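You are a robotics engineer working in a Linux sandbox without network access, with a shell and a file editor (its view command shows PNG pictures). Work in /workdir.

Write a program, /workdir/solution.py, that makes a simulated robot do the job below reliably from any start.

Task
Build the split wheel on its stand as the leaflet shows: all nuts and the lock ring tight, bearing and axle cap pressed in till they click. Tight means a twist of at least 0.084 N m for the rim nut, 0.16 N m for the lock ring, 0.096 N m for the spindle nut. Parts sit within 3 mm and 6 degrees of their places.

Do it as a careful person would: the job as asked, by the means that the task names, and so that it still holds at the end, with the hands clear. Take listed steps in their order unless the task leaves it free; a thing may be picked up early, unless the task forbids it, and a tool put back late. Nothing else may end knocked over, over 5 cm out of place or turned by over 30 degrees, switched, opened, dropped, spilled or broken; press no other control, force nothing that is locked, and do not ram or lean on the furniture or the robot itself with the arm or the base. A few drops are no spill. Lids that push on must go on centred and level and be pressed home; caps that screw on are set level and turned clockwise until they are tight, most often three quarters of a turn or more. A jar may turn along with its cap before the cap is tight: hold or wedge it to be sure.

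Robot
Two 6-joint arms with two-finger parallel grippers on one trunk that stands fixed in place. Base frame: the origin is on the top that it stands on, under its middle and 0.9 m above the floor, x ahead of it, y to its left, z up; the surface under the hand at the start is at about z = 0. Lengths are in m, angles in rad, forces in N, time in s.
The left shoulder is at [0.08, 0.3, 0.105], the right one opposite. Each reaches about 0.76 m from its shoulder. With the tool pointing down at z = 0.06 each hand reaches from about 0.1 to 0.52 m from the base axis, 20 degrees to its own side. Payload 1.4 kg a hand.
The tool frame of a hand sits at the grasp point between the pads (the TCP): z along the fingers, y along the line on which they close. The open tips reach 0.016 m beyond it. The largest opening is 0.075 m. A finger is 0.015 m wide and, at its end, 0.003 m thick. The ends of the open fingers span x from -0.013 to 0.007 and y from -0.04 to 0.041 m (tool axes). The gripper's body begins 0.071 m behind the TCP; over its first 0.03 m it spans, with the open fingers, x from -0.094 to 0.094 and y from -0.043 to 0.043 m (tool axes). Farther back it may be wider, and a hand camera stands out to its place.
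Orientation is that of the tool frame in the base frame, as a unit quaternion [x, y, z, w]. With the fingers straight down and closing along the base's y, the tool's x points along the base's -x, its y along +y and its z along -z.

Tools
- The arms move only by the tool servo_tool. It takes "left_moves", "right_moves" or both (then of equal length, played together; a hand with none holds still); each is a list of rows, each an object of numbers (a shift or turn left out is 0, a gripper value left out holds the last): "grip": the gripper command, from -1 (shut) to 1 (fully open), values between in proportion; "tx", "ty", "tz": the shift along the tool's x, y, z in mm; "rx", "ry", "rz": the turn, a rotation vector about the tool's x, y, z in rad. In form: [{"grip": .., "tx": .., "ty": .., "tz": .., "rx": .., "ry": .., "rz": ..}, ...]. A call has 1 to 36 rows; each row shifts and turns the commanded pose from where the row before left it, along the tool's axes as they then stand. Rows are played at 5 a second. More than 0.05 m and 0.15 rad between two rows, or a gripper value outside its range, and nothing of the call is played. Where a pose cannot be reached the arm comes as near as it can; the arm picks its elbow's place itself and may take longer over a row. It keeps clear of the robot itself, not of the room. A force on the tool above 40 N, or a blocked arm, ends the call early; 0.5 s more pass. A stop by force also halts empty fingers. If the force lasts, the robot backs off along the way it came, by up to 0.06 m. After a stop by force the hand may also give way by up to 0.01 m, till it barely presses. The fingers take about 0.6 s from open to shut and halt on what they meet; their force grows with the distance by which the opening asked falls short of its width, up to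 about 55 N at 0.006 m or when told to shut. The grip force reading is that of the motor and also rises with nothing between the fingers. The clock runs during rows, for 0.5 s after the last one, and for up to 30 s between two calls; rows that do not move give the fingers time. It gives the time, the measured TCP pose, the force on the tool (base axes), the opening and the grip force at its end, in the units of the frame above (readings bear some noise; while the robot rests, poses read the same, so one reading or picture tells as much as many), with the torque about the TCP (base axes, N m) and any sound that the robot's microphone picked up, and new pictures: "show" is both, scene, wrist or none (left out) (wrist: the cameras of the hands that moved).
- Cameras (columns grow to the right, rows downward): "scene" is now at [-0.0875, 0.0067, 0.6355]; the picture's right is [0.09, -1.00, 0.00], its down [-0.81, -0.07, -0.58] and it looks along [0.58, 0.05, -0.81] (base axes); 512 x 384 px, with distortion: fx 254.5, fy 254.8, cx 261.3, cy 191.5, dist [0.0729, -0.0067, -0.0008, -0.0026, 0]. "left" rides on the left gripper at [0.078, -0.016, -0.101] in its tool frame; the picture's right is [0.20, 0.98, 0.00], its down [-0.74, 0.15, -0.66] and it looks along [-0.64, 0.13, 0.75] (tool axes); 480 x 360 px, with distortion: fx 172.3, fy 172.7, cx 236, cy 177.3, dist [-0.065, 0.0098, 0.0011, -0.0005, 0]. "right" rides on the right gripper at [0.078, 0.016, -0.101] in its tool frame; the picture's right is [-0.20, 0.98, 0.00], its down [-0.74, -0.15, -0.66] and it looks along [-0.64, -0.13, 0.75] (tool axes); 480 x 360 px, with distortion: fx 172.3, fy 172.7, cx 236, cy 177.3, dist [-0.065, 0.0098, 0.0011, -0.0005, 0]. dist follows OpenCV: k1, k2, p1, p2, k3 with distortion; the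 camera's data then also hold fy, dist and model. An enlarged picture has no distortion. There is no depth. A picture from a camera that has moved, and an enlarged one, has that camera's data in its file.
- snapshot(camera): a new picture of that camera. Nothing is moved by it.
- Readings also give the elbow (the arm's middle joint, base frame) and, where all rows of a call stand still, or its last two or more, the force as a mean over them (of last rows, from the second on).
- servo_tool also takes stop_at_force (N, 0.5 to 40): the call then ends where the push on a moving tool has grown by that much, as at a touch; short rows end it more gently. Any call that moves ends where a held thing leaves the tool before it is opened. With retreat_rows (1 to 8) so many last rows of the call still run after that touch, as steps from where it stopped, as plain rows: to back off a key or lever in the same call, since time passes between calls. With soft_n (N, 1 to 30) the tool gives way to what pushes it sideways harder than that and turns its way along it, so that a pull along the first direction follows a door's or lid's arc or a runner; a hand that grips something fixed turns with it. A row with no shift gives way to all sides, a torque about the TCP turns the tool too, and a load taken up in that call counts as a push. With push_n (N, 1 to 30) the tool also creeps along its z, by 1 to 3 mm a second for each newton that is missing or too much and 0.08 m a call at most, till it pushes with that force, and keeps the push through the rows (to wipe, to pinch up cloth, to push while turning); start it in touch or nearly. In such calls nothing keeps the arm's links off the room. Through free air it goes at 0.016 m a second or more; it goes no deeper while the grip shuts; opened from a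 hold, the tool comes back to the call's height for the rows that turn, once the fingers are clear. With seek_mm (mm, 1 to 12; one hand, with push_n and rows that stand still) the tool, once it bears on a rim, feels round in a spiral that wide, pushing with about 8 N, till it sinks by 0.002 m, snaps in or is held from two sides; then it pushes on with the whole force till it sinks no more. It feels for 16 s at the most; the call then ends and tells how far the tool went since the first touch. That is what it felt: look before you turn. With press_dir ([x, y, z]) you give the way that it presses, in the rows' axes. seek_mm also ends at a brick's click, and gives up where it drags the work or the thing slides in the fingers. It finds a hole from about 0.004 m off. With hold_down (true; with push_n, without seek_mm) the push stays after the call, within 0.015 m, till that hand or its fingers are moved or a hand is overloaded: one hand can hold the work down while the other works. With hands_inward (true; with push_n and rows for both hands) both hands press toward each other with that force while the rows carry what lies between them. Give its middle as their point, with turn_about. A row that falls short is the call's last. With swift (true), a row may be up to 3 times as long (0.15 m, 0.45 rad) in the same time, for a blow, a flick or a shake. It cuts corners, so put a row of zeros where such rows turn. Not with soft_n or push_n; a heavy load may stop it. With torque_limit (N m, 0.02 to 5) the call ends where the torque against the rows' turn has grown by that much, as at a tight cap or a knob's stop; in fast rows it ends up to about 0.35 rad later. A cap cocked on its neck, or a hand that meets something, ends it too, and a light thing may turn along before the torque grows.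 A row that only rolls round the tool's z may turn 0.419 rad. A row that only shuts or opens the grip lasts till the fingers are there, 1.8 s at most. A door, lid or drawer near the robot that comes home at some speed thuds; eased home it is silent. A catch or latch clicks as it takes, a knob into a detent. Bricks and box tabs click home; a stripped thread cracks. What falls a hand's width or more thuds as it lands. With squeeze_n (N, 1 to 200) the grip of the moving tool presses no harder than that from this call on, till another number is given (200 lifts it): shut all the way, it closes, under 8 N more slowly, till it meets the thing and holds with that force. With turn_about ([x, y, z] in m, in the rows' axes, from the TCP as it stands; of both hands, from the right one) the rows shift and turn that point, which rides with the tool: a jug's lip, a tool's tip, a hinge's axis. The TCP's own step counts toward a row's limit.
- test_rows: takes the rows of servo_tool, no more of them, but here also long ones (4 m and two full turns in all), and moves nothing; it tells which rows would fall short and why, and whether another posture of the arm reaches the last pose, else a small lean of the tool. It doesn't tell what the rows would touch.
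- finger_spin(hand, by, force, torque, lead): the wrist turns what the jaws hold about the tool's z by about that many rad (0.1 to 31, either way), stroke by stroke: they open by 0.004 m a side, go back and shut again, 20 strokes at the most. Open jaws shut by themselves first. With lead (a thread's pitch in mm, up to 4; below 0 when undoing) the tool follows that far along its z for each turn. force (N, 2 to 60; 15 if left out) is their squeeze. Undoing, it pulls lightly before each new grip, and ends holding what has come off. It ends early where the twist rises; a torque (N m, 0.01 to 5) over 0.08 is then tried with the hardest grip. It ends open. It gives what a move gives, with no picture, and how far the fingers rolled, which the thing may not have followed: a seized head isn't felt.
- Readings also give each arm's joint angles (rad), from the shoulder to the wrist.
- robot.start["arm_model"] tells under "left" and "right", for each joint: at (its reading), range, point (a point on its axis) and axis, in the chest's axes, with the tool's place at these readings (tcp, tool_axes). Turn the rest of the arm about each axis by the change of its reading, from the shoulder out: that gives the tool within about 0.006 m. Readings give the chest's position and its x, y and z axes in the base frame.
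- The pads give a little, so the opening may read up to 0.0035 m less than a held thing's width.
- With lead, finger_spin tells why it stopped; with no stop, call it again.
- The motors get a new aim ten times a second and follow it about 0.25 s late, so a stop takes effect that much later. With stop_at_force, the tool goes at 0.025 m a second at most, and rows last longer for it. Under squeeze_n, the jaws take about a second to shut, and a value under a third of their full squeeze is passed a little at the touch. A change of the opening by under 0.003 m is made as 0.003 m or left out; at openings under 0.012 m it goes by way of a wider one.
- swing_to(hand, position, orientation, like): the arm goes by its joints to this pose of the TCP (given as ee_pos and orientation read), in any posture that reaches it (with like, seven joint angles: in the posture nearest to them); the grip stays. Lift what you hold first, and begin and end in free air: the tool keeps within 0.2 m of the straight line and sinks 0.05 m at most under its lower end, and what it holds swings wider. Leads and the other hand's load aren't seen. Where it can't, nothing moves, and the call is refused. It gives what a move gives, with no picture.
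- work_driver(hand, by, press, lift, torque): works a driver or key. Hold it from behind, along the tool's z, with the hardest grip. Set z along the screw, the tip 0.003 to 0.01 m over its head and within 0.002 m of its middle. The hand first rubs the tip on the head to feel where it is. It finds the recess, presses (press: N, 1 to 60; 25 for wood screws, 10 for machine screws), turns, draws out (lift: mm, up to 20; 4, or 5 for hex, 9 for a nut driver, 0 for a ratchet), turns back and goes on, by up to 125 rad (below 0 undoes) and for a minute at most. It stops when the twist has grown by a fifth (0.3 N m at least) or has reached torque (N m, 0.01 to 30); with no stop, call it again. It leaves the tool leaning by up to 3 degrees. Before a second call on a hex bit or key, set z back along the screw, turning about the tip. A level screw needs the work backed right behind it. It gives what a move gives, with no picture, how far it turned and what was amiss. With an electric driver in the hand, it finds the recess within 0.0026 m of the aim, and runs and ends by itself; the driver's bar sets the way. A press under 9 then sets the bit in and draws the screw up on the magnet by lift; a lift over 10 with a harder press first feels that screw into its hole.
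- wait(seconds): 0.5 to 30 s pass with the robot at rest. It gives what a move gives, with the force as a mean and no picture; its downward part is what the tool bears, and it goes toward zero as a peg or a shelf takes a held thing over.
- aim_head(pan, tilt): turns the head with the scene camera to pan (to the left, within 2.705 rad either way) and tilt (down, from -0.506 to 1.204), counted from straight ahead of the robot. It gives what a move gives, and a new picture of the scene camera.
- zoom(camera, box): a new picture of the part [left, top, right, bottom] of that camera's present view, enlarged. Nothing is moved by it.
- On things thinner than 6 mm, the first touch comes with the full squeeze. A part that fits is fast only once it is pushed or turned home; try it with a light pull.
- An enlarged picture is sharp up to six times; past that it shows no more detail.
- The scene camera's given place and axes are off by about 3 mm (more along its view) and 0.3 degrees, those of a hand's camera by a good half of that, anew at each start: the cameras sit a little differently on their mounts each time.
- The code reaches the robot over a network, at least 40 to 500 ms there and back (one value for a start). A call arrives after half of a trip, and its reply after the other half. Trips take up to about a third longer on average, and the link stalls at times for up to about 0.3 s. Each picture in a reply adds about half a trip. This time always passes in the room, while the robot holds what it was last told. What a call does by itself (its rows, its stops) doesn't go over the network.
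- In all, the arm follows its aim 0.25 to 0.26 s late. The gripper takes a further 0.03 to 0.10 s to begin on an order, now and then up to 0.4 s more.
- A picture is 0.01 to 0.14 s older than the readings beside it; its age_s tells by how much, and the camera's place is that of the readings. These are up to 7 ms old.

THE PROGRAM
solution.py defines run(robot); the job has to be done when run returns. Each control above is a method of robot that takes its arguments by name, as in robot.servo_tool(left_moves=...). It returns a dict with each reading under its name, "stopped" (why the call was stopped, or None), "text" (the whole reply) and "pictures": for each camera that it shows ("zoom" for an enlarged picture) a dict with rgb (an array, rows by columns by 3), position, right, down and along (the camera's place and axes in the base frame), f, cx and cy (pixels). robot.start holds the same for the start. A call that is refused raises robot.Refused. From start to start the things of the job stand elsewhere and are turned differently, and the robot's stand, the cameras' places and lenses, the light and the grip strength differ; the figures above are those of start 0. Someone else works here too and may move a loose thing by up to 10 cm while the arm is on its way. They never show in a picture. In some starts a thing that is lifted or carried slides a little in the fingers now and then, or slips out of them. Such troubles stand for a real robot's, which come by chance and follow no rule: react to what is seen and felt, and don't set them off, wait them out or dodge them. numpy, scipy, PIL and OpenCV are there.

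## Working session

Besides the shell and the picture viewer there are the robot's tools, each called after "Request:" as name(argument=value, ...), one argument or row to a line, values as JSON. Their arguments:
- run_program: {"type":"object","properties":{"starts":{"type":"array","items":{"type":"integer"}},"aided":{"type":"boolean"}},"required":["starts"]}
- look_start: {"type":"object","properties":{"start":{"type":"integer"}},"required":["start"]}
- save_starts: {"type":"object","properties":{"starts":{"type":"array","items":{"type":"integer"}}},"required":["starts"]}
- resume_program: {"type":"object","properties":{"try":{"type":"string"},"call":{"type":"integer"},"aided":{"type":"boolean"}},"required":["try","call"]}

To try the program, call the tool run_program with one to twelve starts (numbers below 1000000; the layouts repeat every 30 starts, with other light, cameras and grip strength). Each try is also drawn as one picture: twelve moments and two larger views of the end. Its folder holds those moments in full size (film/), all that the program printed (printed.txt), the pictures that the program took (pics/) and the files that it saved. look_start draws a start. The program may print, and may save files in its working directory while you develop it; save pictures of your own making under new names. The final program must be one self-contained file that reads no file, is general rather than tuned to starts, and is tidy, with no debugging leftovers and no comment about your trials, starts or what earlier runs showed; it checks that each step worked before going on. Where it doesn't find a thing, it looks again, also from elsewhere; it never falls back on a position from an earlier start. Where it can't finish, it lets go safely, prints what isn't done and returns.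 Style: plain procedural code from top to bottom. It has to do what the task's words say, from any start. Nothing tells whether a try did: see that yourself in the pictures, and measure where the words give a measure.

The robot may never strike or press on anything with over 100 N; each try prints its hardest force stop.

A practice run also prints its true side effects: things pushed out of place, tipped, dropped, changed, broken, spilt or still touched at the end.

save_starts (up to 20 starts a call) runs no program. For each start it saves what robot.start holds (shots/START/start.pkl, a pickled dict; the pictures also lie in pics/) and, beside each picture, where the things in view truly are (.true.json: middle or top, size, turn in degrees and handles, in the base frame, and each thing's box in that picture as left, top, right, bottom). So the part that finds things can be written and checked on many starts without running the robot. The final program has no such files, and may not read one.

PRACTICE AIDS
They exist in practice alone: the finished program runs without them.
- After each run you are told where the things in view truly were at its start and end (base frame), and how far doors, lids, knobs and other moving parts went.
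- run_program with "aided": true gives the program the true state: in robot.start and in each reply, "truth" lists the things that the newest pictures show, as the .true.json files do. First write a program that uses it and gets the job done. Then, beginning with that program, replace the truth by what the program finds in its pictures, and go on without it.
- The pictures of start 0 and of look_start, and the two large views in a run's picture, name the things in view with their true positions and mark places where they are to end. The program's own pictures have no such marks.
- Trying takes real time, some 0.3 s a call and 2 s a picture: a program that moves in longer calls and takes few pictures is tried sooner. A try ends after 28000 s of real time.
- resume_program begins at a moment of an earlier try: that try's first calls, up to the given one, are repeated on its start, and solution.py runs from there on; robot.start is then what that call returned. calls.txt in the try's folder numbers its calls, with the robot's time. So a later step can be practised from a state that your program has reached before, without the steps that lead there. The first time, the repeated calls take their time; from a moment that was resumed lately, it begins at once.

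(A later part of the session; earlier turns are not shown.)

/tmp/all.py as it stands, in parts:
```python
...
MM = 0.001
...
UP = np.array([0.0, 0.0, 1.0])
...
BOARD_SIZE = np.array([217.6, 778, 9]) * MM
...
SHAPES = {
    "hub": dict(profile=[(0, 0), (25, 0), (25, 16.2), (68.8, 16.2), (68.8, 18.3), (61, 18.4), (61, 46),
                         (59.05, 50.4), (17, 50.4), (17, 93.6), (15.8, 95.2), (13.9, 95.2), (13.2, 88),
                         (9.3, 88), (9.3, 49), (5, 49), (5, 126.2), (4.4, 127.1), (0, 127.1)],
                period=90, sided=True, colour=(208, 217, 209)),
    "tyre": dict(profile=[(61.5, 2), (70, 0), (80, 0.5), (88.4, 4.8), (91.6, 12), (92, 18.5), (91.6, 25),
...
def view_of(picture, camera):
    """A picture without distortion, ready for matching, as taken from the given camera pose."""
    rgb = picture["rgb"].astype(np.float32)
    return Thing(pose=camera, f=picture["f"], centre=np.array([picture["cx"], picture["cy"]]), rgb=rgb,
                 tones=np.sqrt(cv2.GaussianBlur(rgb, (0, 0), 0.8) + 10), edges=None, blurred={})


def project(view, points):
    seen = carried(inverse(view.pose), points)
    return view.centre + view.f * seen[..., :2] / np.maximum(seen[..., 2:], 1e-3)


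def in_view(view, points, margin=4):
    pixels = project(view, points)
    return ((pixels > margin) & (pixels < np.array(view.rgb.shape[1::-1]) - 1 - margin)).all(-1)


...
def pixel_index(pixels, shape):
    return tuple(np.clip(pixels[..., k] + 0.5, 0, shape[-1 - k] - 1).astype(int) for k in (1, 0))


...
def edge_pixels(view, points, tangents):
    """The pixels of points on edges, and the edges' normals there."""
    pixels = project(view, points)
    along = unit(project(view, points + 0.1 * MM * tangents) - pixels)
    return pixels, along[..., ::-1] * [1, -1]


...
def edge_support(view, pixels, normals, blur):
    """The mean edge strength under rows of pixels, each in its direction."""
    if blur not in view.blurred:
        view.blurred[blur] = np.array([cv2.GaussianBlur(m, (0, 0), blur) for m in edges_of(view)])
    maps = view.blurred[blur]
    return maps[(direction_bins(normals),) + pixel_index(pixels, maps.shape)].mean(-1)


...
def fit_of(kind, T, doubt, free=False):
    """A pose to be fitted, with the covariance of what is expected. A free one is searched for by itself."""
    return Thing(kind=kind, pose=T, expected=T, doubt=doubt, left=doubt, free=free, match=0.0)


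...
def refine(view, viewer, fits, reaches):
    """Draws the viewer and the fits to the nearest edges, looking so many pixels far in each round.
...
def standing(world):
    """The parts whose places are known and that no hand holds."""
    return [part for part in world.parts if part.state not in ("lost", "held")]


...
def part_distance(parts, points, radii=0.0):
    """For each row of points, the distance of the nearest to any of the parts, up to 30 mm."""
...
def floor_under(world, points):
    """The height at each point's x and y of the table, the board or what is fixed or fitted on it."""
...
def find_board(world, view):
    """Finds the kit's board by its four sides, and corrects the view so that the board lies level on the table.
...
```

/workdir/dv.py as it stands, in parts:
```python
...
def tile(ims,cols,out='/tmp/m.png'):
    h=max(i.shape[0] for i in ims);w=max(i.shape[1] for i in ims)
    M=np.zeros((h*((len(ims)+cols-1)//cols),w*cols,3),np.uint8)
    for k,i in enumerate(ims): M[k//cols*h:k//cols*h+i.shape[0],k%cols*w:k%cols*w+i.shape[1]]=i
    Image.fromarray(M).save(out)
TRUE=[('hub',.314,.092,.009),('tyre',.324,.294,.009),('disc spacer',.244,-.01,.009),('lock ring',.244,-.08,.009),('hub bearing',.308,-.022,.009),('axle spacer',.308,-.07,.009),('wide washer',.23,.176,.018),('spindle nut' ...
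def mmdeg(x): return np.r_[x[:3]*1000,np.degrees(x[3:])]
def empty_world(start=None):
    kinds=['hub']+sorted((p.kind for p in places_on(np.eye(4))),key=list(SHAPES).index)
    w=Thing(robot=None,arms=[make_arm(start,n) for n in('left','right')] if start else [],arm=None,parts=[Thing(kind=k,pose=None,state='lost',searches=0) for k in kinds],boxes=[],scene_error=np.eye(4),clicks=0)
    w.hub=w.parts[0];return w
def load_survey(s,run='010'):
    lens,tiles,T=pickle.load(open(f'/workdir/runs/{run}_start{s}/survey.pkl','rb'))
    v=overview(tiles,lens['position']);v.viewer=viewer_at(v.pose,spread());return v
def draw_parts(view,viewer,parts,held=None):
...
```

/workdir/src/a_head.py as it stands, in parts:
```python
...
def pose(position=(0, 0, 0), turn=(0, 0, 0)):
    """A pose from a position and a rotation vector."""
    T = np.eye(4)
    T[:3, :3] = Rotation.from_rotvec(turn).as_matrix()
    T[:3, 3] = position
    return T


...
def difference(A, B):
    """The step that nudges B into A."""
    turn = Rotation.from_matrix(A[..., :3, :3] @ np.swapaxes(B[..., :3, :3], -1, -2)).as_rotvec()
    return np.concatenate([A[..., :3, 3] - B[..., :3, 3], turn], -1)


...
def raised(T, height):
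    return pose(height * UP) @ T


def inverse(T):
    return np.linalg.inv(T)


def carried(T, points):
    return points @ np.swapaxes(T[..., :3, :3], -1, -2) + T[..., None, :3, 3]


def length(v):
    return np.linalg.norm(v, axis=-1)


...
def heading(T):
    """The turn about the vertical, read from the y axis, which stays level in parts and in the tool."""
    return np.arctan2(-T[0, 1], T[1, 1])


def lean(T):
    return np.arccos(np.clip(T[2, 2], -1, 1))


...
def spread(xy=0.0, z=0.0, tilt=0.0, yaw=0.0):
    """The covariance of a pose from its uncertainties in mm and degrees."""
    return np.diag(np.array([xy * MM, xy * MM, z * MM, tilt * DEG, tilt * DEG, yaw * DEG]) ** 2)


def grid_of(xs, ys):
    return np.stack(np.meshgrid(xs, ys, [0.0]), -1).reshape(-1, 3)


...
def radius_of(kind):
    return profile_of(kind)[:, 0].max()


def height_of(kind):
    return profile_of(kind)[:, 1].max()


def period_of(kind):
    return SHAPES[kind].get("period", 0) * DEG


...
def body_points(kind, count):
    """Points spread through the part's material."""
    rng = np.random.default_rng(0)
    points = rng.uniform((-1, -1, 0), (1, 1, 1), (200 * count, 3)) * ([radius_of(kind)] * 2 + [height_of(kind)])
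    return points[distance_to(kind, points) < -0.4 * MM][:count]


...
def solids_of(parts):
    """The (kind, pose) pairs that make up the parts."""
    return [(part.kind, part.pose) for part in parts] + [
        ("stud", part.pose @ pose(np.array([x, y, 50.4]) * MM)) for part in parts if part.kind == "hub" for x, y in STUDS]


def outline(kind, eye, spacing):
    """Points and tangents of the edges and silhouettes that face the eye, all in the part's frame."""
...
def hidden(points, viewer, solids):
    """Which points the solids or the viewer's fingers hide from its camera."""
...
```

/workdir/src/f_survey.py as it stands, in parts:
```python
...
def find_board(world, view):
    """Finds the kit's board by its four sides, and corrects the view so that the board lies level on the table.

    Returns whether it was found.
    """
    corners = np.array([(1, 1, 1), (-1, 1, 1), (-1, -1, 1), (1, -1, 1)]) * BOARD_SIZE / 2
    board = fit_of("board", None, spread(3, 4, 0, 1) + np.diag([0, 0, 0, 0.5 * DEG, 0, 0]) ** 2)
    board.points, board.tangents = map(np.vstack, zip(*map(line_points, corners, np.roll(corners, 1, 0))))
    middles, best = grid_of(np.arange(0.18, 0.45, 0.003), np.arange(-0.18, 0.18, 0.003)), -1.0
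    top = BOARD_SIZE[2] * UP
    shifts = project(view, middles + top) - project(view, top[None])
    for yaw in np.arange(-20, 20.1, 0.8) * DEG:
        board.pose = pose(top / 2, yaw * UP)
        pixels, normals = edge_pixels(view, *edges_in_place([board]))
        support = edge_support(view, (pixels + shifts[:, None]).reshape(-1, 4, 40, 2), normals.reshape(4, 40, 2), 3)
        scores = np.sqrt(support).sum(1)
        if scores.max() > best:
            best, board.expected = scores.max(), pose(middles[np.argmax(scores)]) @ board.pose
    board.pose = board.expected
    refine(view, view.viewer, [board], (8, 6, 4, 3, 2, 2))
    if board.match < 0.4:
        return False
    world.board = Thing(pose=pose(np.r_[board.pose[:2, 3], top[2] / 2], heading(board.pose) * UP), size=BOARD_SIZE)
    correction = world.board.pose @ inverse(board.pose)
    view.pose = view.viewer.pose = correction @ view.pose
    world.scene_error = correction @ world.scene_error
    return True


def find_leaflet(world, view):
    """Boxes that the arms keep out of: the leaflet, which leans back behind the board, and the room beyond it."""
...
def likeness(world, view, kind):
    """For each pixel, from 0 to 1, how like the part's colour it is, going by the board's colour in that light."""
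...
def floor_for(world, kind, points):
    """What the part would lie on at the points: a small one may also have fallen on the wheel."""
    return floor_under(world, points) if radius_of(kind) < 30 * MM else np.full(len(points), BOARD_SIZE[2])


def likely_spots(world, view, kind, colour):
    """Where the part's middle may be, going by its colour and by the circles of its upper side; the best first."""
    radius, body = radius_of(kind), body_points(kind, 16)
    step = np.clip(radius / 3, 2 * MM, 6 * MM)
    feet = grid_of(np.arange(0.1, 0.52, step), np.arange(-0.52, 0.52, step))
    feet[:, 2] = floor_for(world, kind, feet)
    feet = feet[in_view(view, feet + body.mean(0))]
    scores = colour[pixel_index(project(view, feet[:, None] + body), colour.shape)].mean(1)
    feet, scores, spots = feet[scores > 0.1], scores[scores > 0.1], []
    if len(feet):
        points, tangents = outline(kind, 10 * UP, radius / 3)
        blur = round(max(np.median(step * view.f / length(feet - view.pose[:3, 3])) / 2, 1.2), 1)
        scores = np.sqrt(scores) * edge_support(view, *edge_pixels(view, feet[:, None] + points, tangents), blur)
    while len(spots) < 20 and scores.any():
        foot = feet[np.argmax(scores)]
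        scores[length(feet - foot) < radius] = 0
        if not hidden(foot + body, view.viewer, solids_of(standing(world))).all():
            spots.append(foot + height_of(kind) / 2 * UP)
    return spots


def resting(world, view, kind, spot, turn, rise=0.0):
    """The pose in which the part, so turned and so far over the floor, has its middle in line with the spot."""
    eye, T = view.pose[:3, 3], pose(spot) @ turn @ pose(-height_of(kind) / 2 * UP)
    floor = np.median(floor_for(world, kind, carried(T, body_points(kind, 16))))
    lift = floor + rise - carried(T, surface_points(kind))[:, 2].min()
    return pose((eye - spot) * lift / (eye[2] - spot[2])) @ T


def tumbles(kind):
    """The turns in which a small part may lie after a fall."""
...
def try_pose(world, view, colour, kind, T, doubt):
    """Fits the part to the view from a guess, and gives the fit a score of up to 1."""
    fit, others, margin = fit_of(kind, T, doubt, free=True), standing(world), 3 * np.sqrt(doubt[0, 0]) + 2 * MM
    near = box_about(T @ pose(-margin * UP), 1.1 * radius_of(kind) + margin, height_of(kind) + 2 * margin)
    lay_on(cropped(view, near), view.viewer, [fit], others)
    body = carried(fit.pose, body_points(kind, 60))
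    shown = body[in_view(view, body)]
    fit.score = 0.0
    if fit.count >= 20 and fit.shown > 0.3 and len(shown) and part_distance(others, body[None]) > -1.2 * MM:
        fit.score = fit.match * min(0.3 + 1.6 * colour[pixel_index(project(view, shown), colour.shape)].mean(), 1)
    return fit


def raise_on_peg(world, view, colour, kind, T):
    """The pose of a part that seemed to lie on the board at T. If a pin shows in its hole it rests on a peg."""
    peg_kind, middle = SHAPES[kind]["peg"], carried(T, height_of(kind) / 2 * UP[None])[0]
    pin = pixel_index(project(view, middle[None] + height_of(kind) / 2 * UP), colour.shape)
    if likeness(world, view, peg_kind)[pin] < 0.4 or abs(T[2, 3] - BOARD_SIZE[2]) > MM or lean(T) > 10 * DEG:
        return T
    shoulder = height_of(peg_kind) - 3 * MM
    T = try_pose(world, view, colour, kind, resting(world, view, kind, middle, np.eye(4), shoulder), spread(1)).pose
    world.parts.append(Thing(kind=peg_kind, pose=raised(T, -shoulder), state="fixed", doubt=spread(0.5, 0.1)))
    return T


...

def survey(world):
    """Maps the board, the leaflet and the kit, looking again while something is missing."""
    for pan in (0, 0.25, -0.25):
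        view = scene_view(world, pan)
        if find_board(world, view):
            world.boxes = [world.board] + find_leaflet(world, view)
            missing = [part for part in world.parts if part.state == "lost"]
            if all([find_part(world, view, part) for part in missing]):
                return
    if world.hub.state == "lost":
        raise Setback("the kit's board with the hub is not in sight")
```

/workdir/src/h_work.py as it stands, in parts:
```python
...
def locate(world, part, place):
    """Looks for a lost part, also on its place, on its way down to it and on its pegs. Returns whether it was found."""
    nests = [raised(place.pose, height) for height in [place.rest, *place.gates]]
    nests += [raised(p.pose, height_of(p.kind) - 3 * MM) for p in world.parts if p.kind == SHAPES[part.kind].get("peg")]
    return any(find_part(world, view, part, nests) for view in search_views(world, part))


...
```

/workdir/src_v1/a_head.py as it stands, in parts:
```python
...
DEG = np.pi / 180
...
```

View /tmp/sv6.png

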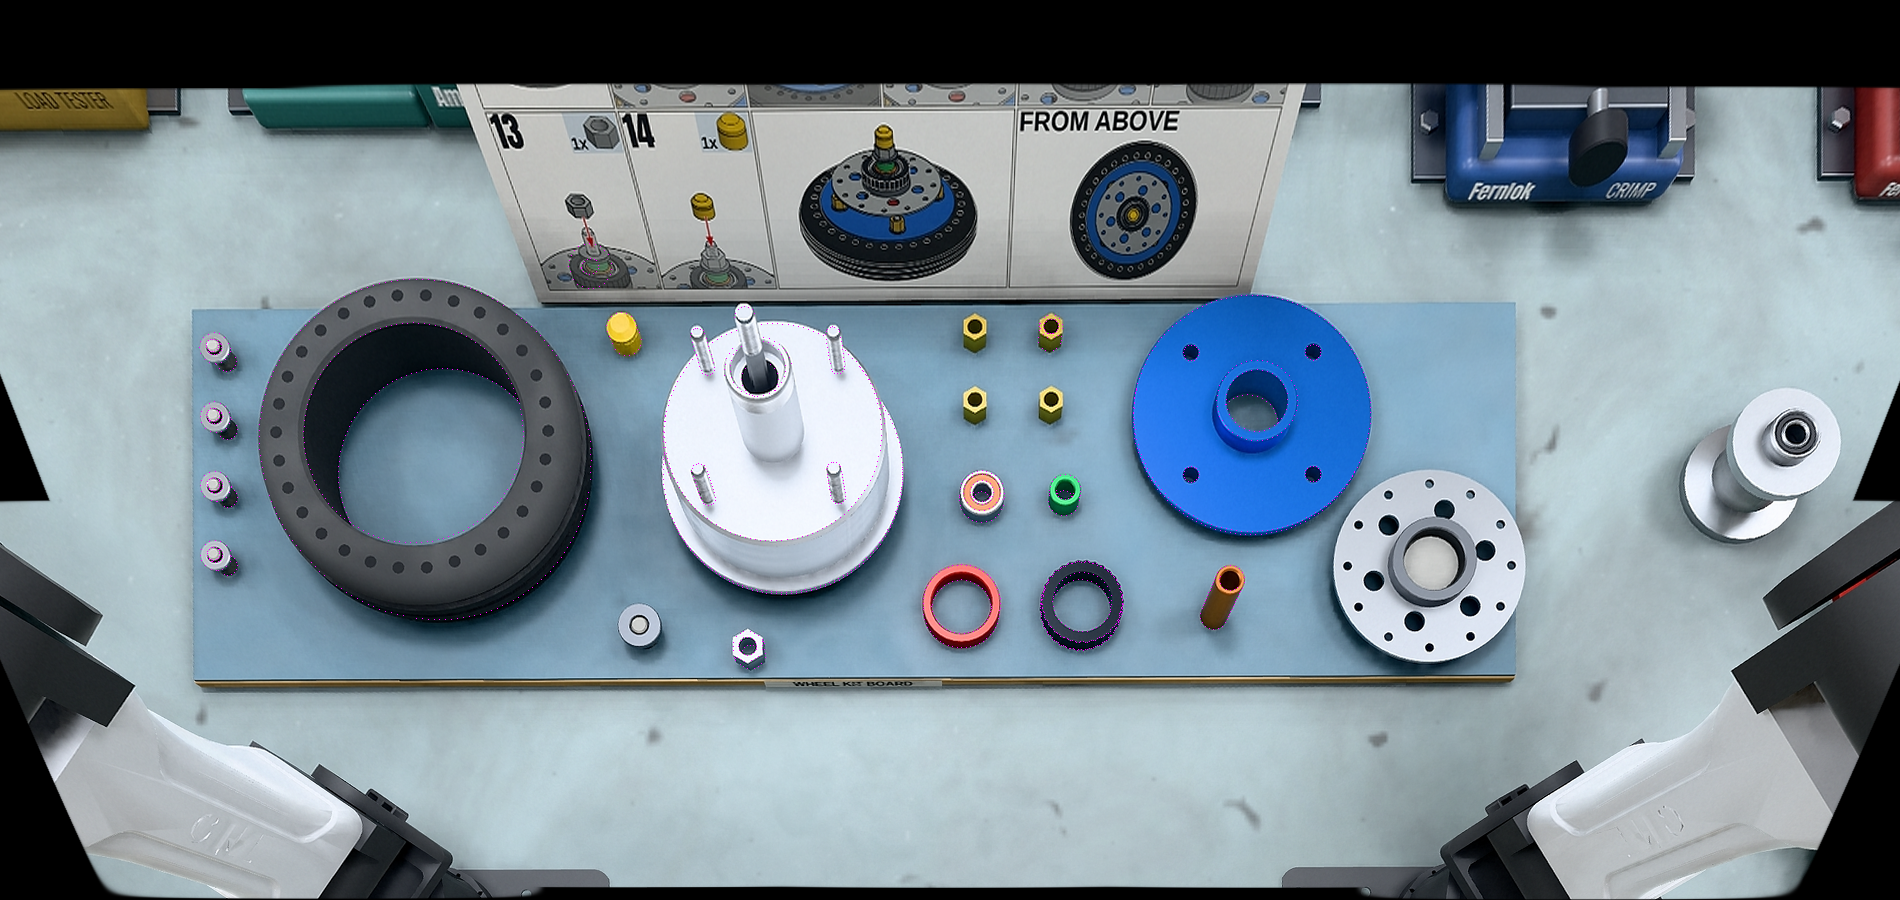

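```bash
cd /workdir && ls /tmp/sv*.png && grep -n "colour=" src/a_head.py
```

```text
/tmp/sv0.png
/tmp/sv1.png
/tmp/sv10.png
/tmp/sv11.png
/tmp/sv2.png
/tmp/sv3.png
/tmp/sv4.png
/tmp/sv5.png
/tmp/sv6.png
/tmp/sv7.png
/tmp/sv8.png
/tmp/sv9.png
56:                period=90, sided=True, colour=(208, 217, 209)),
58:                          (88.4, 32.2), (80, 36.5), (70, 37), (61.5, 35)], colour=(58, 60, 55)),
60:                      marks=[(4.55, 9, x, y) for x, y in STUDS], period=90, sided=True, colour=(18, 92, 167)),
62:                        sided=True, peg="rotor peg", colour=(174, 182, 174)),
63:    "disc spacer": dict(profile=ring(17.6, 22.5, 8.1, 0.6, 0.6), colour=(212, 91, 82)),
64:    "axle spacer": dict(profile=ring(5.3, 9, 10, 0.4, 0.8), colour=(13, 95, 47)),
65:    "spacer tube": dict(profile=ring(5.7, 8, 38, 0.4, 0.6), colour=(95, 65, 16)),
67:                     sided=True, colour=(211, 178, 38)),
68:    "rim nut": dict(profile=ring(4.3, 6.5, 10), corners=[7.5] * 6, period=60, colour=(100, 100, 20)),
70:                        colour=(185, 137, 93)),
72:                      corners=[24, 22.8] * 30, period=12, colour=(32, 38, 46)),
73:    "spindle nut": dict(profile=ring(5.3, 8.5, 9), corners=[9.8] * 6, period=60, colour=(190, 200, 193)),
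74:    "wide washer": dict(profile=ring(5.3, 12.5, 3, 0.4, 0.8), peg="wide peg", colour=(154, 162, 160)),
75:    "rim washer": dict(profile=ring(4.3, 8.5, 2.1, 0.5, 0.5), peg="washer peg", colour=(144, 149, 144)),
77:    "rotor peg": dict(profile=peg(24, 10, 17), colour=(180, 182, 165)),
78:    "wide peg": dict(profile=peg(8, 9, 4.7), colour=(180, 182, 165)),
79:    "washer peg": dict(profile=peg(5.8, 9, 3.7), colour=(180, 182, 165)),
```

```bash
cd /workdir && cat > /tmp/s4.py <<'E'
exec(open('/workdir/dv.py').read())
ims=[]
for s in (0,2,3,6,9,10):
    v=load_survey(s);w=empty_world();ok=find_board(w,v)
    corners=np.array([(1,1,1),(-1,1,1),(-1,-1,1),(1,-1,1)])*BOARD_SIZE/2
    uv=project(v,carried(w.board.pose,corners))
    im=v.rgb.clip(0,255).astype(np.uint8)
    for c in uv:
        x,y=np.rint(c).astype(int);crop=cv2.resize(im[y-25:y+25,x-25:x+25],None,fx=5,fy=5,interpolation=cv2.INTER_NEAREST)
        cv2.drawMarker(crop,tuple(np.rint((c-[x-25,y-25]+0.5)*5).astype(int).tolist()),(255,0,255),0,60,1);ims.append(crop)
tile(ims,8)
E
python3 /tmp/s4.py
```

```text
(no output)
```

View /tmp/m.png

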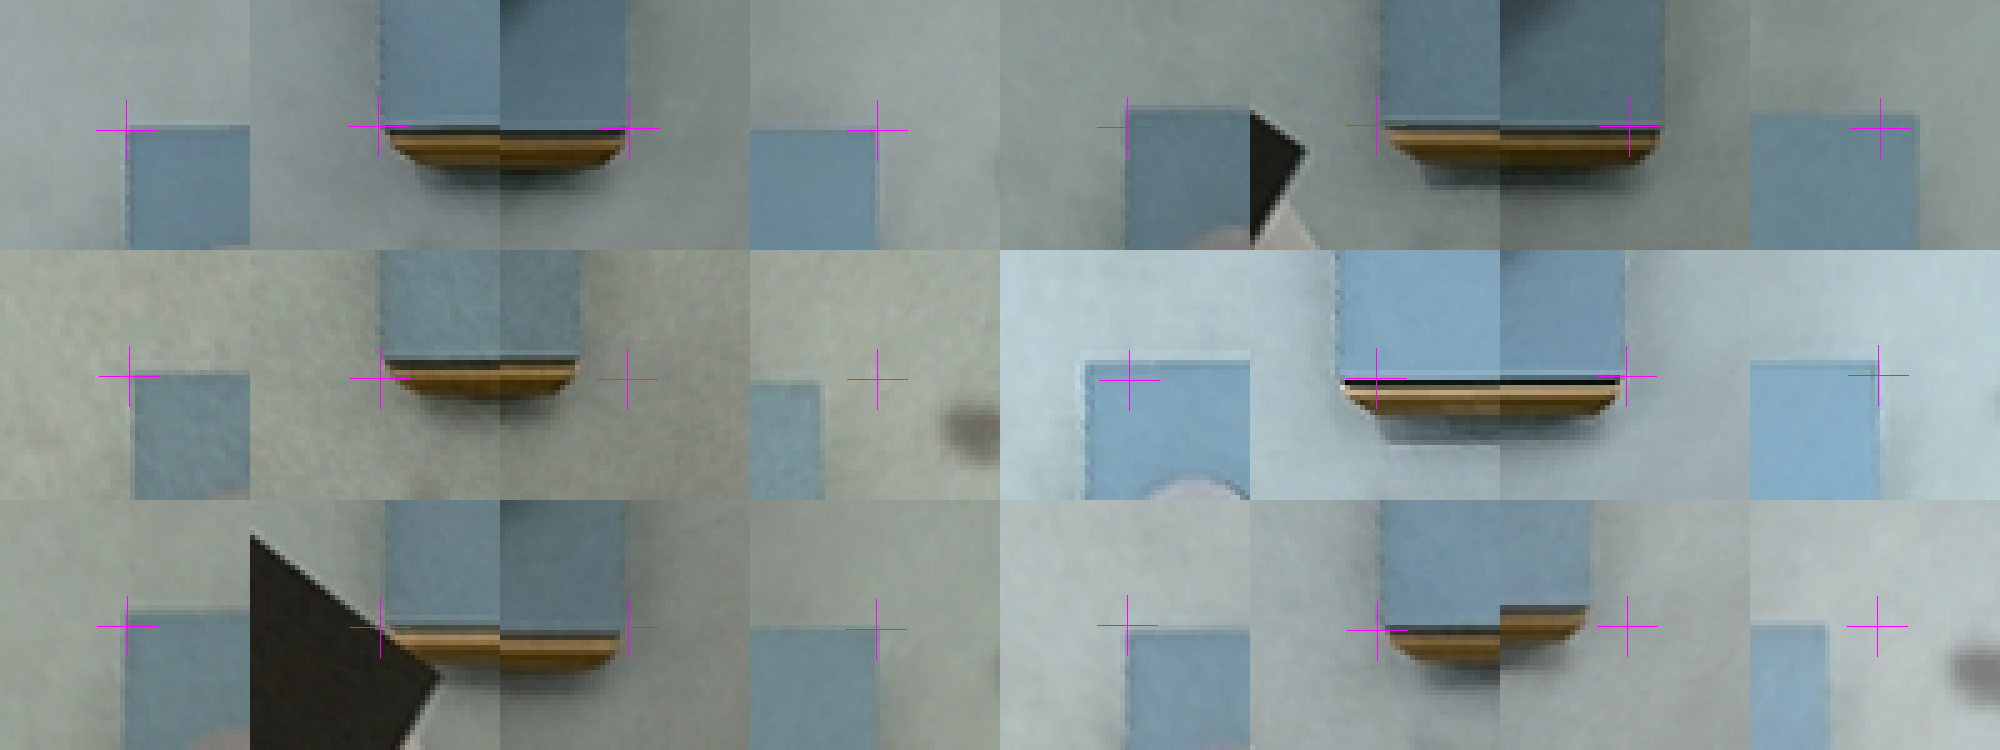

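```bash
cd /workdir && python3 - <<'E'
s=open('src/f_survey.py').read()
s=s.replace('''    board = fit_of("board", None, spread(3, 4, 0, 1) + np.diag([0, 0, 0, 0.5 * DEG, 0, 0]) ** 2)
''','''    board = fit_of("board", None, spread(6, 8, 0.3, 1))
    blueness = view.rgb[..., 2:] / (view.rgb[..., :1] + 5)
    blueness = 300 * (np.clip(blueness / np.median(blueness[blueness > 0.5]), 1, 1.25) - 1).repeat(3, 2)
    blue_view = view_of(dict(rgb=blueness, f=view.f, cx=view.centre[0], cy=view.centre[1]), view.pose)
''')
s=s.replace('''    refine(view, view.viewer, [board], (8, 6, 4, 3, 2, 2))
''','''    refine(blue_view, view.viewer, [board], (24, 18, 12, 8, 5, 3))
    refine(view, view.viewer, [board], (2, 2))
''')
open('src/f_survey.py','w').write(s)
E
python3 /tmp/s4.py
```

```text
(no output)
```

View /tmp/m.png

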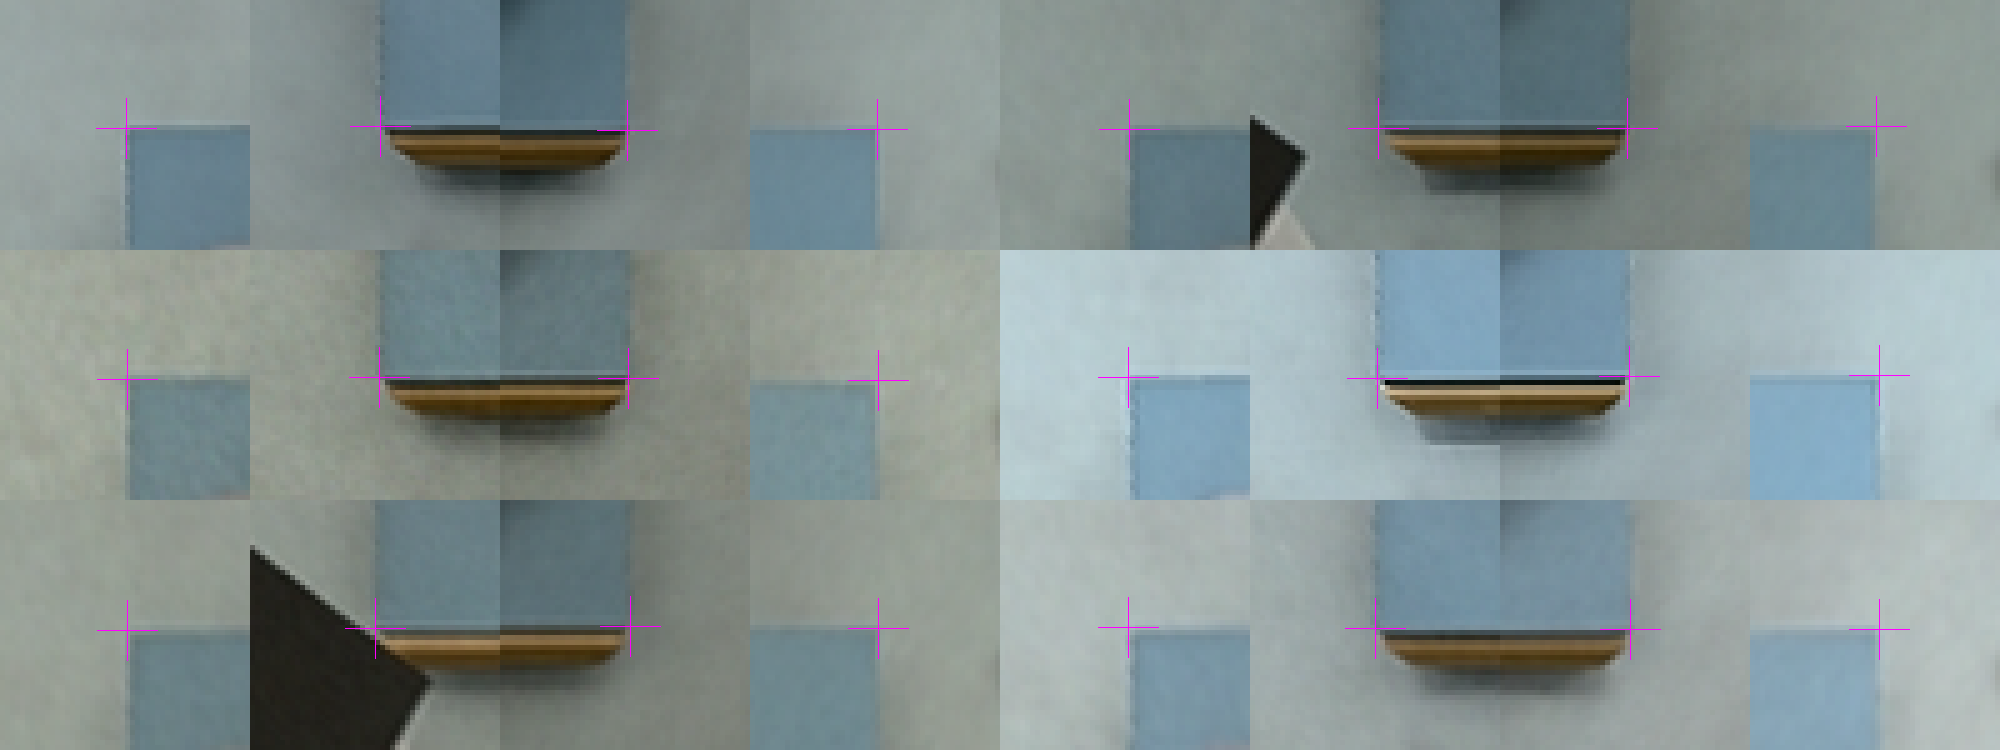

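```bash
cd /workdir && python3 - <<'E'
s=open('src/f_survey.py').read()
a=s.index('def likely_spots');b=s.index('def resting')
s=s[:a]+'''def off_board(world, points):
    """How far the points lie beside the board."""
    return length(np.maximum(np.abs(carried(inverse(world.board.pose), points)[:, :2]) - BOARD_SIZE[:2] / 2, 0))


def likely_spots(world, view, kind, colour):
    """Where the part's middle may be, going by its colour and by the circles of its upper side; the best first."""
    radius, body = radius_of(kind), body_points(kind, 16)
    step = np.clip(radius / 3, 2 * MM, 6 * MM)
    feet = grid_of(np.arange(0.08, 0.55, step), np.arange(-0.58, 0.58, step))
    feet[:, 2] = floor_for(world, kind, feet)
    feet = feet[in_view(view, feet + body.mean(0)) & (off_board(world, feet) < 0.1)]
    scores = colour[pixel_index(project(view, feet[:, None] + body), colour.shape)].mean(1)
    feet, scores, spots, least = feet[scores > 0.1], scores[scores > 0.1], [], 0.0
    if len(feet):
        points, tangents = outline(kind, 10 * UP, radius / 3)
        blur = round(max(np.median(step * view.f / length(feet - view.pose[:3, 3])) / 2, 1.2), 1)
        scores = np.sqrt(scores) * edge_support(view, *edge_pixels(view, feet[:, None] + points, tangents), blur)
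        scores *= np.where(off_board(world, feet) > 0, 0.6, 1.0)
    while len(spots) < (4 if radius > 30 * MM else 20) and (scores > least).any():
        foot, score = feet[np.argmax(scores)], scores.max()
        scores[length(feet - foot) < radius] = 0
        if not is_taken(world, foot + body) and not hidden(foot + body, view.viewer, solids_of(standing(world))).all():
            spots.append(foot + height_of(kind) / 2 * UP)
            least = max(least, 0.3 * score)
    return spots


def is_taken(world, body):
    """Whether the points of a part's body run into the parts that are known."""
    gaps = part_distance(standing(world), body[:, None])
    return gaps.min() < -1.5 * MM or (gaps < 0).mean() > 0.3


'''+s[b:]
s=s.replace('''len(shown) and part_distance(others, body[None]) > -1.2 * MM:''','''len(shown) and not is_taken(world, body):''')
a=s.index('def raise_on_peg');b=s.index('def survey')
s=s[:a]+'''def shoulder_for(kind):
    """How high the part's peg holds it."""
    return height_of(SHAPES[kind]["peg"]) - 3 * MM


def settle(world, view, colour, kind, T):
    """The pose of a part that was seen about T: on a peg if a pin shows in its hole. A new peg is noted."""
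    peg_kind, middle = SHAPES[kind]["peg"], carried(T, height_of(kind) / 2 * UP[None])
    if floor_under(world, middle)[0] != BOARD_SIZE[2] or lean(T) > 10 * DEG:
        return T
    pin = pixel_index(project(view, middle[0] + height_of(kind) / 2 * UP), colour.shape)
    rise = shoulder_for(kind) * (likeness(world, view, peg_kind)[pin] > 0.4)
    T = try_pose(world, view, colour, kind, resting(world, view, kind, middle[0], np.eye(4), rise), spread(1)).pose
    if rise:
        world.parts.append(Thing(kind=peg_kind, pose=raised(T, -rise), state="fixed", doubt=spread(0.5, 0.1)))
    return T


def find_part(world, view, part, nests=()):
    """Searches the view for a lost part: in the poses given as nests, standing anywhere, or fallen over.

    Returns whether it was found.
    """
    kind, turn, pegged = part.kind, period_of(part.kind) / DEG / 4, "peg" in SHAPES[part.kind]
    colour, size = likeness(world, view, kind), max(radius_of(kind), height_of(kind)) / MM
    spots, upright = likely_spots(world, view, kind, colour), spread(np.clip(size / 8, 1.2, 3), 0.02, 0, turn)
    guesses = [(T, spread(1, 1.5, 0, turn), 0) for T in nests]
    guesses += [(resting(world, view, kind, spot, np.eye(4), rise), upright, 0)
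                for spot in spots for rise in ([shoulder_for(kind), 0] if pegged else [0])]
    guesses += [(T, spread(1.5, 3, 6, turn), 0.08) for T in nests]
    guesses += [(resting(world, view, kind, spot, tumble), spread(size / 4, 0.3, 0, 10), 0.1)
                for spot in spots[:4] for tumble in tumbles(kind)]
    best, score = None, 0.5
    for T, doubt, handicap in guesses:
        if score < 0.8 - handicap:
            fit = try_pose(world, view, colour, kind, T, doubt)
            fit.score -= handicap + 0.1 * (off_board(world, fit.pose[None, :3, 3])[0] > 0)
            best, score = (fit, fit.score) if fit.score > score else (best, score)
    if best:
        part.pose = settle(world, view, colour, kind, best.pose) if pegged else best.pose
        part.state, part.doubt = ("fixed", spread()) if part is world.hub else ("loose", spread(0.4, 0.1, 0, 1))
    return best is not None


'''+s[b:]
open('src/f_survey.py','w').write(s)
s=open('src/h_work.py').read()
s=s.replace('''raised(p.pose, height_of(p.kind) - 3 * MM) for p in''','''raised(p.pose, shoulder_for(part.kind)) for p in''')
open('src/h_work.py','w').write(s)
E
cat > /tmp/s3.py <<'E'
exec(open('/workdir/dv.py').read())
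_tp=try_pose;SC=[]
def try_pose(*a):
    f=_tp(*a);SC.append((round(f.score,2),round(f.match,2),round(lean(f.pose)/DEG)));return f
for s in map(int,sys.argv[1:]):
    t=time.time();v=load_survey(s);w=empty_world();ok=find_board(w,v);w.boxes=find_leaflet(w,v)
    off=w.board.pose@inverse(pose((.314,.054,.0045)))
    out=[];left=list(TRUE);sc=[]
    for p in w.parts[:]:
        SC.clear();t1=time.time();ok=find_part(w,v,p);sc.append('%s:%.2f/%d'%(''.join(x[0] for x in p.kind.split()),max(SC)[0] if SC else -1,len(SC)))
        if not ok: out.append('%s MISSING'%p.kind);continue
        T=inverse(off)@p.pose
        q=min([q for q in left if q[0]==p.kind],key=lambda q:length(T[:3,3]-q[1:]));left.remove(q);d=(T[:3,3]-q[1:])*1000
        if length(d)>1.0 or lean(T)>0.02: out.append('%s %s lean %.0f'%(p.kind,d,lean(T)/DEG))
    print(s,'off',mmdeg(difference(w.board.pose,pose((.314,.054,.0045))))[[0,1,5]],'hub yaw %.1f'%(heading(w.hub.pose)/DEG),'leaf',w.boxes[0].size[1],out,'%.1fs'%(time.time()-t),'\n    ',*sc,flush=True)
    Image.fromarray(draw_parts(v,v.viewer,standing(w))).save('/tmp/sv%d.png'%s)
E
export OMP_NUM_THREADS=1 OPENBLAS_NUM_THREADS=1; python3 /tmp/s3.py 0 1 2 3 4 5 > /tmp/o1 2>&1 & python3 /tmp/s3.py 6 7 8 9 10 11; wait; cat /tmp/o1
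```

```text
6 off [2.9  3.65 0.12] hub yaw 0.2 leaf 0.44 ['rim washer [  89.68 -535.41  -18.  ] lean 0'] 25.2s 
     h:0.86/1 t:1.00/1 or:0.86/1 br:0.79/7 ds:0.96/1 as:0.95/1 st:1.00/1 ac:0.91/1 rn:1.00/1 rn:0.98/1 rn:0.95/1 rn:0.98/1 hb:0.93/1 lr:0.91/1 sn:0.93/1 ww:0.73/23 rw:0.88/5 rw:0.81/9 rw:0.84/13 rw:0.78/40
7 off [0.05 2.14 0.27] hub yaw 0.3 leaf 0.44 [] 24.9s 
     h:0.89/1 t:1.00/1 or:0.92/1 br:0.81/2 ds:0.90/1 as:0.95/1 st:1.00/1 ac:1.00/1 rn:1.00/1 rn:0.95/1 rn:1.00/1 rn:0.95/1 hb:0.91/1 lr:0.92/1 sn:0.95/1 ww:0.70/41 rw:0.81/5 rw:0.88/7 rw:0.78/41 rw:0.78/41
8 off [-1.76 -2.91 -0.18] hub yaw -0.2 leaf 0.44 [] 26.3s 
     h:0.85/1 t:0.99/1 or:0.84/1 br:0.73/9 ds:0.93/1 as:0.95/1 st:1.00/1 ac:0.87/1 rn:0.95/1 rn:0.86/1 rn:0.95/1 rn:0.98/1 hb:0.95/1 lr:0.94/1 sn:0.91/1 ww:0.71/41 rw:0.81/4 rw:0.88/9 rw:0.82/10 rw:0.81/14
9 off [10.19 -4.88 -0.2 ] hub yaw -0.2 leaf 0.44 [] 29.6s 
     h:0.85/1 t:1.00/1 or:0.81/1 br:0.70/9 ds:0.96/1 as:0.95/1 st:0.96/1 ac:0.87/1 rn:1.00/1 rn:0.98/1 rn:1.00/1 rn:0.95/1 hb:0.94/1 lr:0.93/1 sn:0.89/1 ww:0.68/25 rw:0.88/3 rw:0.81/10 rw:0.84/41 rw:0.78/41
10 off [ 1.76 -0.91  0.12] hub yaw 0.2 leaf 0.44 [] 30.8s 
     h:0.84/1 t:0.99/1 or:0.83/1 br:0.72/9 ds:0.90/1 as:0.97/1 st:0.94/1 ac:0.83/1 rn:0.91/1 rn:0.93/1 rn:0.93/1 rn:0.98/1 hb:0.95/1 lr:0.94/1 sn:0.89/1 ww:0.68/41 rw:0.88/7 rw:0.81/9 rw:0.81/16 rw:0.78/41
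11 off [ 0.29  0.4  -0.03] hub yaw 0.0 leaf 0.44 [] 28.6s 
     h:0.90/1 t:1.00/1 or:0.88/1 br:0.80/9 ds:0.94/1 as:0.92/1 st:1.00/1 ac:0.96/1 rn:1.00/1 rn:0.98/1 rn:0.98/1 rn:1.00/1 hb:0.86/1 lr:0.92/1 sn:0.93/1 ww:0.66/41 rw:0.88/3 rw:0.84/5 rw:0.81/13 rw:0.78/41
0 off [-0.5   3.41  0.2 ] hub yaw 0.3 leaf 0.44 [] 26.7s 
     h:0.86/1 t:0.98/1 or:0.90/1 br:0.80/2 ds:0.99/1 as:0.98/1 st:1.00/1 ac:0.96/1 rn:0.98/1 rn:1.00/1 rn:0.95/1 rn:1.00/1 hb:0.88/1 lr:0.91/1 sn:0.95/1 ww:0.76/21 rw:0.84/2 rw:0.78/41 rw:0.78/41 rw:0.78/41
1 off [ 0.41  2.51 -0.21] hub yaw -0.1 leaf 0.44 [] 26.2s 
     h:0.89/1 t:1.00/1 or:0.87/1 br:0.79/7 ds:0.95/1 as:0.95/1 st:1.00/1 ac:1.00/1 rn:0.95/1 rn:0.98/1 rn:1.00/1 rn:0.95/1 hb:0.83/1 lr:0.91/1 sn:0.95/1 ww:0.75/41 rw:0.84/3 rw:0.88/5 rw:0.84/11 rw:0.72/41
2 off [ 3.97  0.81 -0.25] hub yaw -0.2 leaf 0.44 [] 30.0s 
     h:0.87/1 t:0.99/1 or:0.83/1 br:0.80/9 ds:0.97/1 as:0.95/1 st:1.00/1 ac:1.00/1 rn:1.00/1 rn:0.98/1 rn:0.95/1 rn:0.95/1 hb:0.93/1 lr:0.92/1 sn:0.91/1 ww:0.66/41 rw:0.81/5 rw:0.84/13 rw:0.78/41 rw:0.84/41
3 off [0.   8.48 0.05] hub yaw 0.2 leaf 0.44 ['wide washer [-0.01 -1.03  0.  ] lean 0'] 28.1s 
     h:0.86/1 t:0.98/1 or:0.82/1 br:0.80/9 ds:0.94/1 as:0.95/1 st:1.00/1 ac:0.96/1 rn:0.91/1 rn:0.98/1 rn:0.95/1 rn:0.98/1 hb:0.90/1 lr:0.91/1 sn:0.91/1 ww:0.70/25 rw:0.97/2 rw:0.88/4 rw:0.88/8 rw:0.84/10
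4 off [-1.15 -6.64 -0.21] hub yaw -0.2 leaf 0.44 [] 27.2s 
     h:0.84/1 t:1.00/1 or:0.87/1 br:0.72/9 ds:0.92/1 as:0.98/1 st:1.00/1 ac:0.91/1 rn:1.00/1 rn:1.00/1 rn:0.95/1 rn:0.98/1 hb:0.98/1 lr:0.92/1 sn:0.91/1 ww:0.80/2 rw:0.88/2 rw:0.88/7 rw:0.84/16 rw:0.94/41
5 off [ 2.25  1.32 -0.2 ] hub yaw 0.0 leaf 0.44 [] 28.6s 
     h:0.83/1 t:1.00/1 or:0.81/1 br:0.71/9 ds:0.98/1 as:0.95/2 st:0.98/1 ac:0.96/1 rn:0.93/1 rn:0.93/1 rn:1.00/1 rn:0.98/1 hb:0.91/1 lr:0.92/1 sn:0.85/1 ww:0.73/41 rw:0.84/2 rw:0.84/5 rw:0.81/6 rw:0.91/16
```

```bash
cd /workdir && grep -n "washer" runs/010_start6/log.txt | cut -c1-210 | head -60; for s in 0 1 2 3 4 5 6 7 8 9 10 11; do echo -n "$s: "; grep -o "| [a-z ]* m=" runs/010_start$s/log.txt | sort | uniq -c | tr '\n' ' '; echo; done
```

```text
116:  73  110.5 CHECKPOINT rim washer
117:  73  110.5 PLAN rim washer left 1.012484143912133 0.0 1.0s
120:  75  119.3 look m=0.63 n=193 dtool [0.05 -2.1 -0.68 -0.17 0.08 -0.05] wheel 0.1 | rim washer m=0.61 n=154 d [0.34 0.12 -0.00 0.00 0.00 0.00] 0.2s
123:  77  121.3 look m=0.65 n=191 dtool [-0.14 -0.42 -0.14 -0.05 0.04 -0.01] wheel 0.1 | rim washer m=0.63 n=164 d [-0.04 0.03 -0.02 0.00 0.00 0.00] 0.1s
126:  79  123.1 look m=0.53 n=197 dtool [-0.04 0.41 0.14 0.03 -0.01 0.01] wheel 0.1 | rim washer m=0.50 n=173 d [-0.01 -0.13 -0.03 0.00 0.00 0.00] 0.1s
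149:  90  145.4 LINED rim washer True calls 7 [-0.32 0.51 -0.60 0.74 0.34 0.00]
153:  92  148.0 SINK rim washer True to 11.4 [0.39 -0.36 9.7 -0.34 -0.11 0.00]
154:  92  148.0 CHECKPOINT rim washer threaded
163:  97  153.9 look m=0.64 n=352 dtool [0.25 -0.34 -0.54 -0.01 0.03 0.03] wheel -0.0 | rim washer m=0.32 n=78 d [0.10 0.13 -2.6 0.09 0.08 0.00] 0.4s
164:  97  153.9 RESULT rim washer False [0.03 -0.03 0.00 0.00 0.00 -0.04] [([340, 139, 69], 180, -116.0)]
165:  97  153.9 CHECKPOINT rim washer
166:  97  153.9 PLAN rim washer left 1.3561199818629364 0.0 0.8s
169:  99  161.8 look m=0.52 n=244 dtool [0.47 -0.54 0.01 -0.03 -0.01 -0.02] wheel -0.0 | rim washer m=0.55 n=152 d [0.21 -0.06 0.04 0.00 0.00 0.00] 0.2s
172: 101  163.8 look m=0.53 n=239 dtool [-0.32 -0.05 0.08 0.03 -0.01 -0.00] wheel -0.0 | rim washer m=0.54 n=165 d [0.03 -0.03 -0.04 0.00 0.00 0.00] 0.2s
175: 103  165.6 look m=0.51 n=229 dtool [-1.2 0.84 -0.17 0.03 0.03 0.04] wheel -0.0 | rim washer m=0.47 n=173 d [-0.40 0.05 -0.20 0.00 0.00 0.00] 0.2s
180: 106  169.6 PLAN rim washer left 1.356192228192666 0.0 0.8s
183: 108  172.4 look m=0.54 n=226 dtool [-0.40 0.18 -0.09 0.00 0.01 0.01] wheel -0.0 | rim washer m=0.54 n=153 d [-0.49 -0.05 -0.03 0.00 0.00 0.00] 0.2s
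186: 110  174.5 look m=0.54 n=234 dtool [-0.37 0.55 -0.06 0.02 -0.00 0.02] wheel -0.0 | rim washer m=0.56 n=164 d [-0.02 -0.00 -0.04 0.00 0.00 0.00] 0.2s
189: 112  176.3 look m=0.58 n=246 dtool [-0.06 -0.33 0.46 0.04 -0.03 -0.01] wheel -0.0 | rim washer m=0.53 n=174 d [-0.01 0.12 -0.18 0.00 0.00 0.00] 0.2s
208: 121  194.5 LINED rim washer True calls 5 [-0.29 -0.80 0.26 0.11 -0.43 -0.00]
212: 123  197.2 SINK rim washer True to 11.4 [1.2 0.41 7.2 0.16 -0.15 0.00]
213: 123  197.2 CHECKPOINT rim washer threaded
223: 128  203.2 look m=0.62 n=347 dtool [0.16 0.22 -0.12 -0.07 -0.05 -0.00] wheel 0.2 | rim washer m=0.61 n=120 d [-0.23 -0.22 -0.73 0.31 -0.21 -0.00] 0.4s
224: 128  203.2 RESULT rim washer True [-0.43 -0.41 -0.73 0.31 -0.21 0.32] [([340, 139, 69], 180, -116.0), ([278, 127, 69], 0, -75.0)]
225: 128  203.2 CHECKPOINT rim washer
226: 128  203.2 PLAN rim washer left 1.114738003196178 0.0 0.8s
229: 130  210.8 look m=0.57 n=224 dtool [-0.14 -0.38 -0.13 -0.01 0.01 -0.02] wheel 0.2 | rim washer m=0.57 n=152 d [-0.36 -0.08 -0.01 0.00 0.00 0.00] 0.1s
232: 132  212.8 look m=0.54 n=244 dtool [-0.16 0.27 0.17 0.03 -0.00 0.02] wheel 0.2 | rim washer m=0.54 n=164 d [-0.09 0.08 -0.08 0.00 0.00 0.00] 0.2s
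235: 134  214.6 look m=0.58 n=245 dtool [0.15 -0.48 0.23 0.01 -0.02 -0.02] wheel 0.2 | rim washer m=0.56 n=173 d [-0.03 -0.07 -0.13 0.00 0.00 0.00] 0.2s
238: 136  217.2 look m=0.57 n=237 dtool [-0.23 -0.14 -0.07 0.01 0.00 -0.00] wheel 0.2 | rim washer m=0.54 n=175 d [0.07 0.06 -0.11 0.00 0.00 0.00] 0.2s
241: 138  220.1 look m=0.56 n=250 dtool [-0.01 -0.17 -0.05 0.01 0.01 -0.01] wheel 0.2 | rim washer m=0.52 n=172 d [0.03 -0.02 -0.10 0.00 0.00 0.00] 0.2s
264: 149  244.5 LINED rim washer True calls 7 [-0.71 0.47 0.71 0.25 0.15 0.00]
268: 151  247.5 SINK rim washer True to 11.4 [1.1 -0.68 6.8 -0.85 -0.24 0.00]
269: 151  247.5 CHECKPOINT rim washer threaded
279: 156  253.4 look m=0.71 n=433 dtool [-0.05 0.10 0.37 0.04 0.03 -0.04] wheel -0.0 | rim washer m=0.63 n=119 d [0.23 0.11 0.73 0.09 -0.02 0.01] 0.4s
280: 156  253.4 RESULT rim washer True [0.35 -0.01 0.73 0.09 -0.02 0.20] [([340, 139, 69], 180, -116.0), ([278, 127, 69], 0, -75.0), ([278, 57, 69], 0, -162.0)]
281: 156  253.4 CHECKPOINT rim washer
282: 156  253.4 PLAN rim washer left 1.1497864221990477 0.0 0.8s
285: 158  262.1 look m=0.57 n=153 dtool [0.04 -0.01 -0.06 -0.01 -0.01 -0.00] wheel -0.0 | rim washer m=0.57 n=153 d [-0.92 0.36 0.02 0.00 0.00 0.00] 0.1s
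288: 160  264.0 look m=0.55 n=163 dtool [-0.27 0.02 0.14 0.01 -0.01 -0.00] wheel -0.0 | rim washer m=0.55 n=163 d [0.27 -0.02 -0.02 0.00 0.00 0.00] 0.1s
291: 162  265.7 look m=0.51 n=174 dtool [0.03 -0.00 0.20 0.02 -0.00 0.00] wheel -0.0 | rim washer m=0.51 n=174 d [0.18 -0.02 -0.08 0.00 0.00 0.00] 0.1s
310: 172  287.3 LINED rim washer True calls 5 [0.04 0.63 -0.38 0.49 0.34 0.00]
314: 174  289.5 SINK rim washer True to 11.4 [-0.06 0.82 10.4 -0.18 -0.23 0.00]
315: 174  289.5 CHECKPOINT rim washer threaded
324: 179  294.9 look m=0.58 n=399 dtool [-0.16 -0.44 -0.43 -0.07 -0.01 -0.04] wheel 0.0 | rim washer m=0.38 n=73 d [-0.07 0.09 -2.5 -0.09 -0.18 -0.00] 0.4s
325: 179  294.9 RESULT rim washer False [0.08 0.08 -0.00 0.00 0.00 0.13] [([340, 139, 69], 180, -116.0), ([278, 127, 69], 0, -75.0), ([278, 57, 69], 0, -162.0), ([337, 66, 69], 180, -107.0)]
0:       2 | held m=       3 | outer rim m= 
1:       1 | held m=       5 | outer rim m= 
2:       6 | axle spacer m=      46 | held m=      34 | hub bearing m=       4 | spacer tube m=       4 | wide washer m= 
3:       6 | axle spacer m=      31 | held m=      29 | hub bearing m=       6 | wide washer m= 
4:       4 | brake rotor m=       4 | disc spacer m=      45 | held m=      13 | lock ring m=       4 | outer rim m= 
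5:       4 | brake rotor m=       4 | disc spacer m=      56 | held m=       3 | lock ring m=       4 | outer rim m=       4 | tyre m= 
6:      65 | held m=       4 | outer rim m=      21 | rim washer m=       4 | tyre m= 
7:      29 | axle cap m=       1 | disc spacer m=       8 | held m= 
8: 
9: 
10: 
11: 
```

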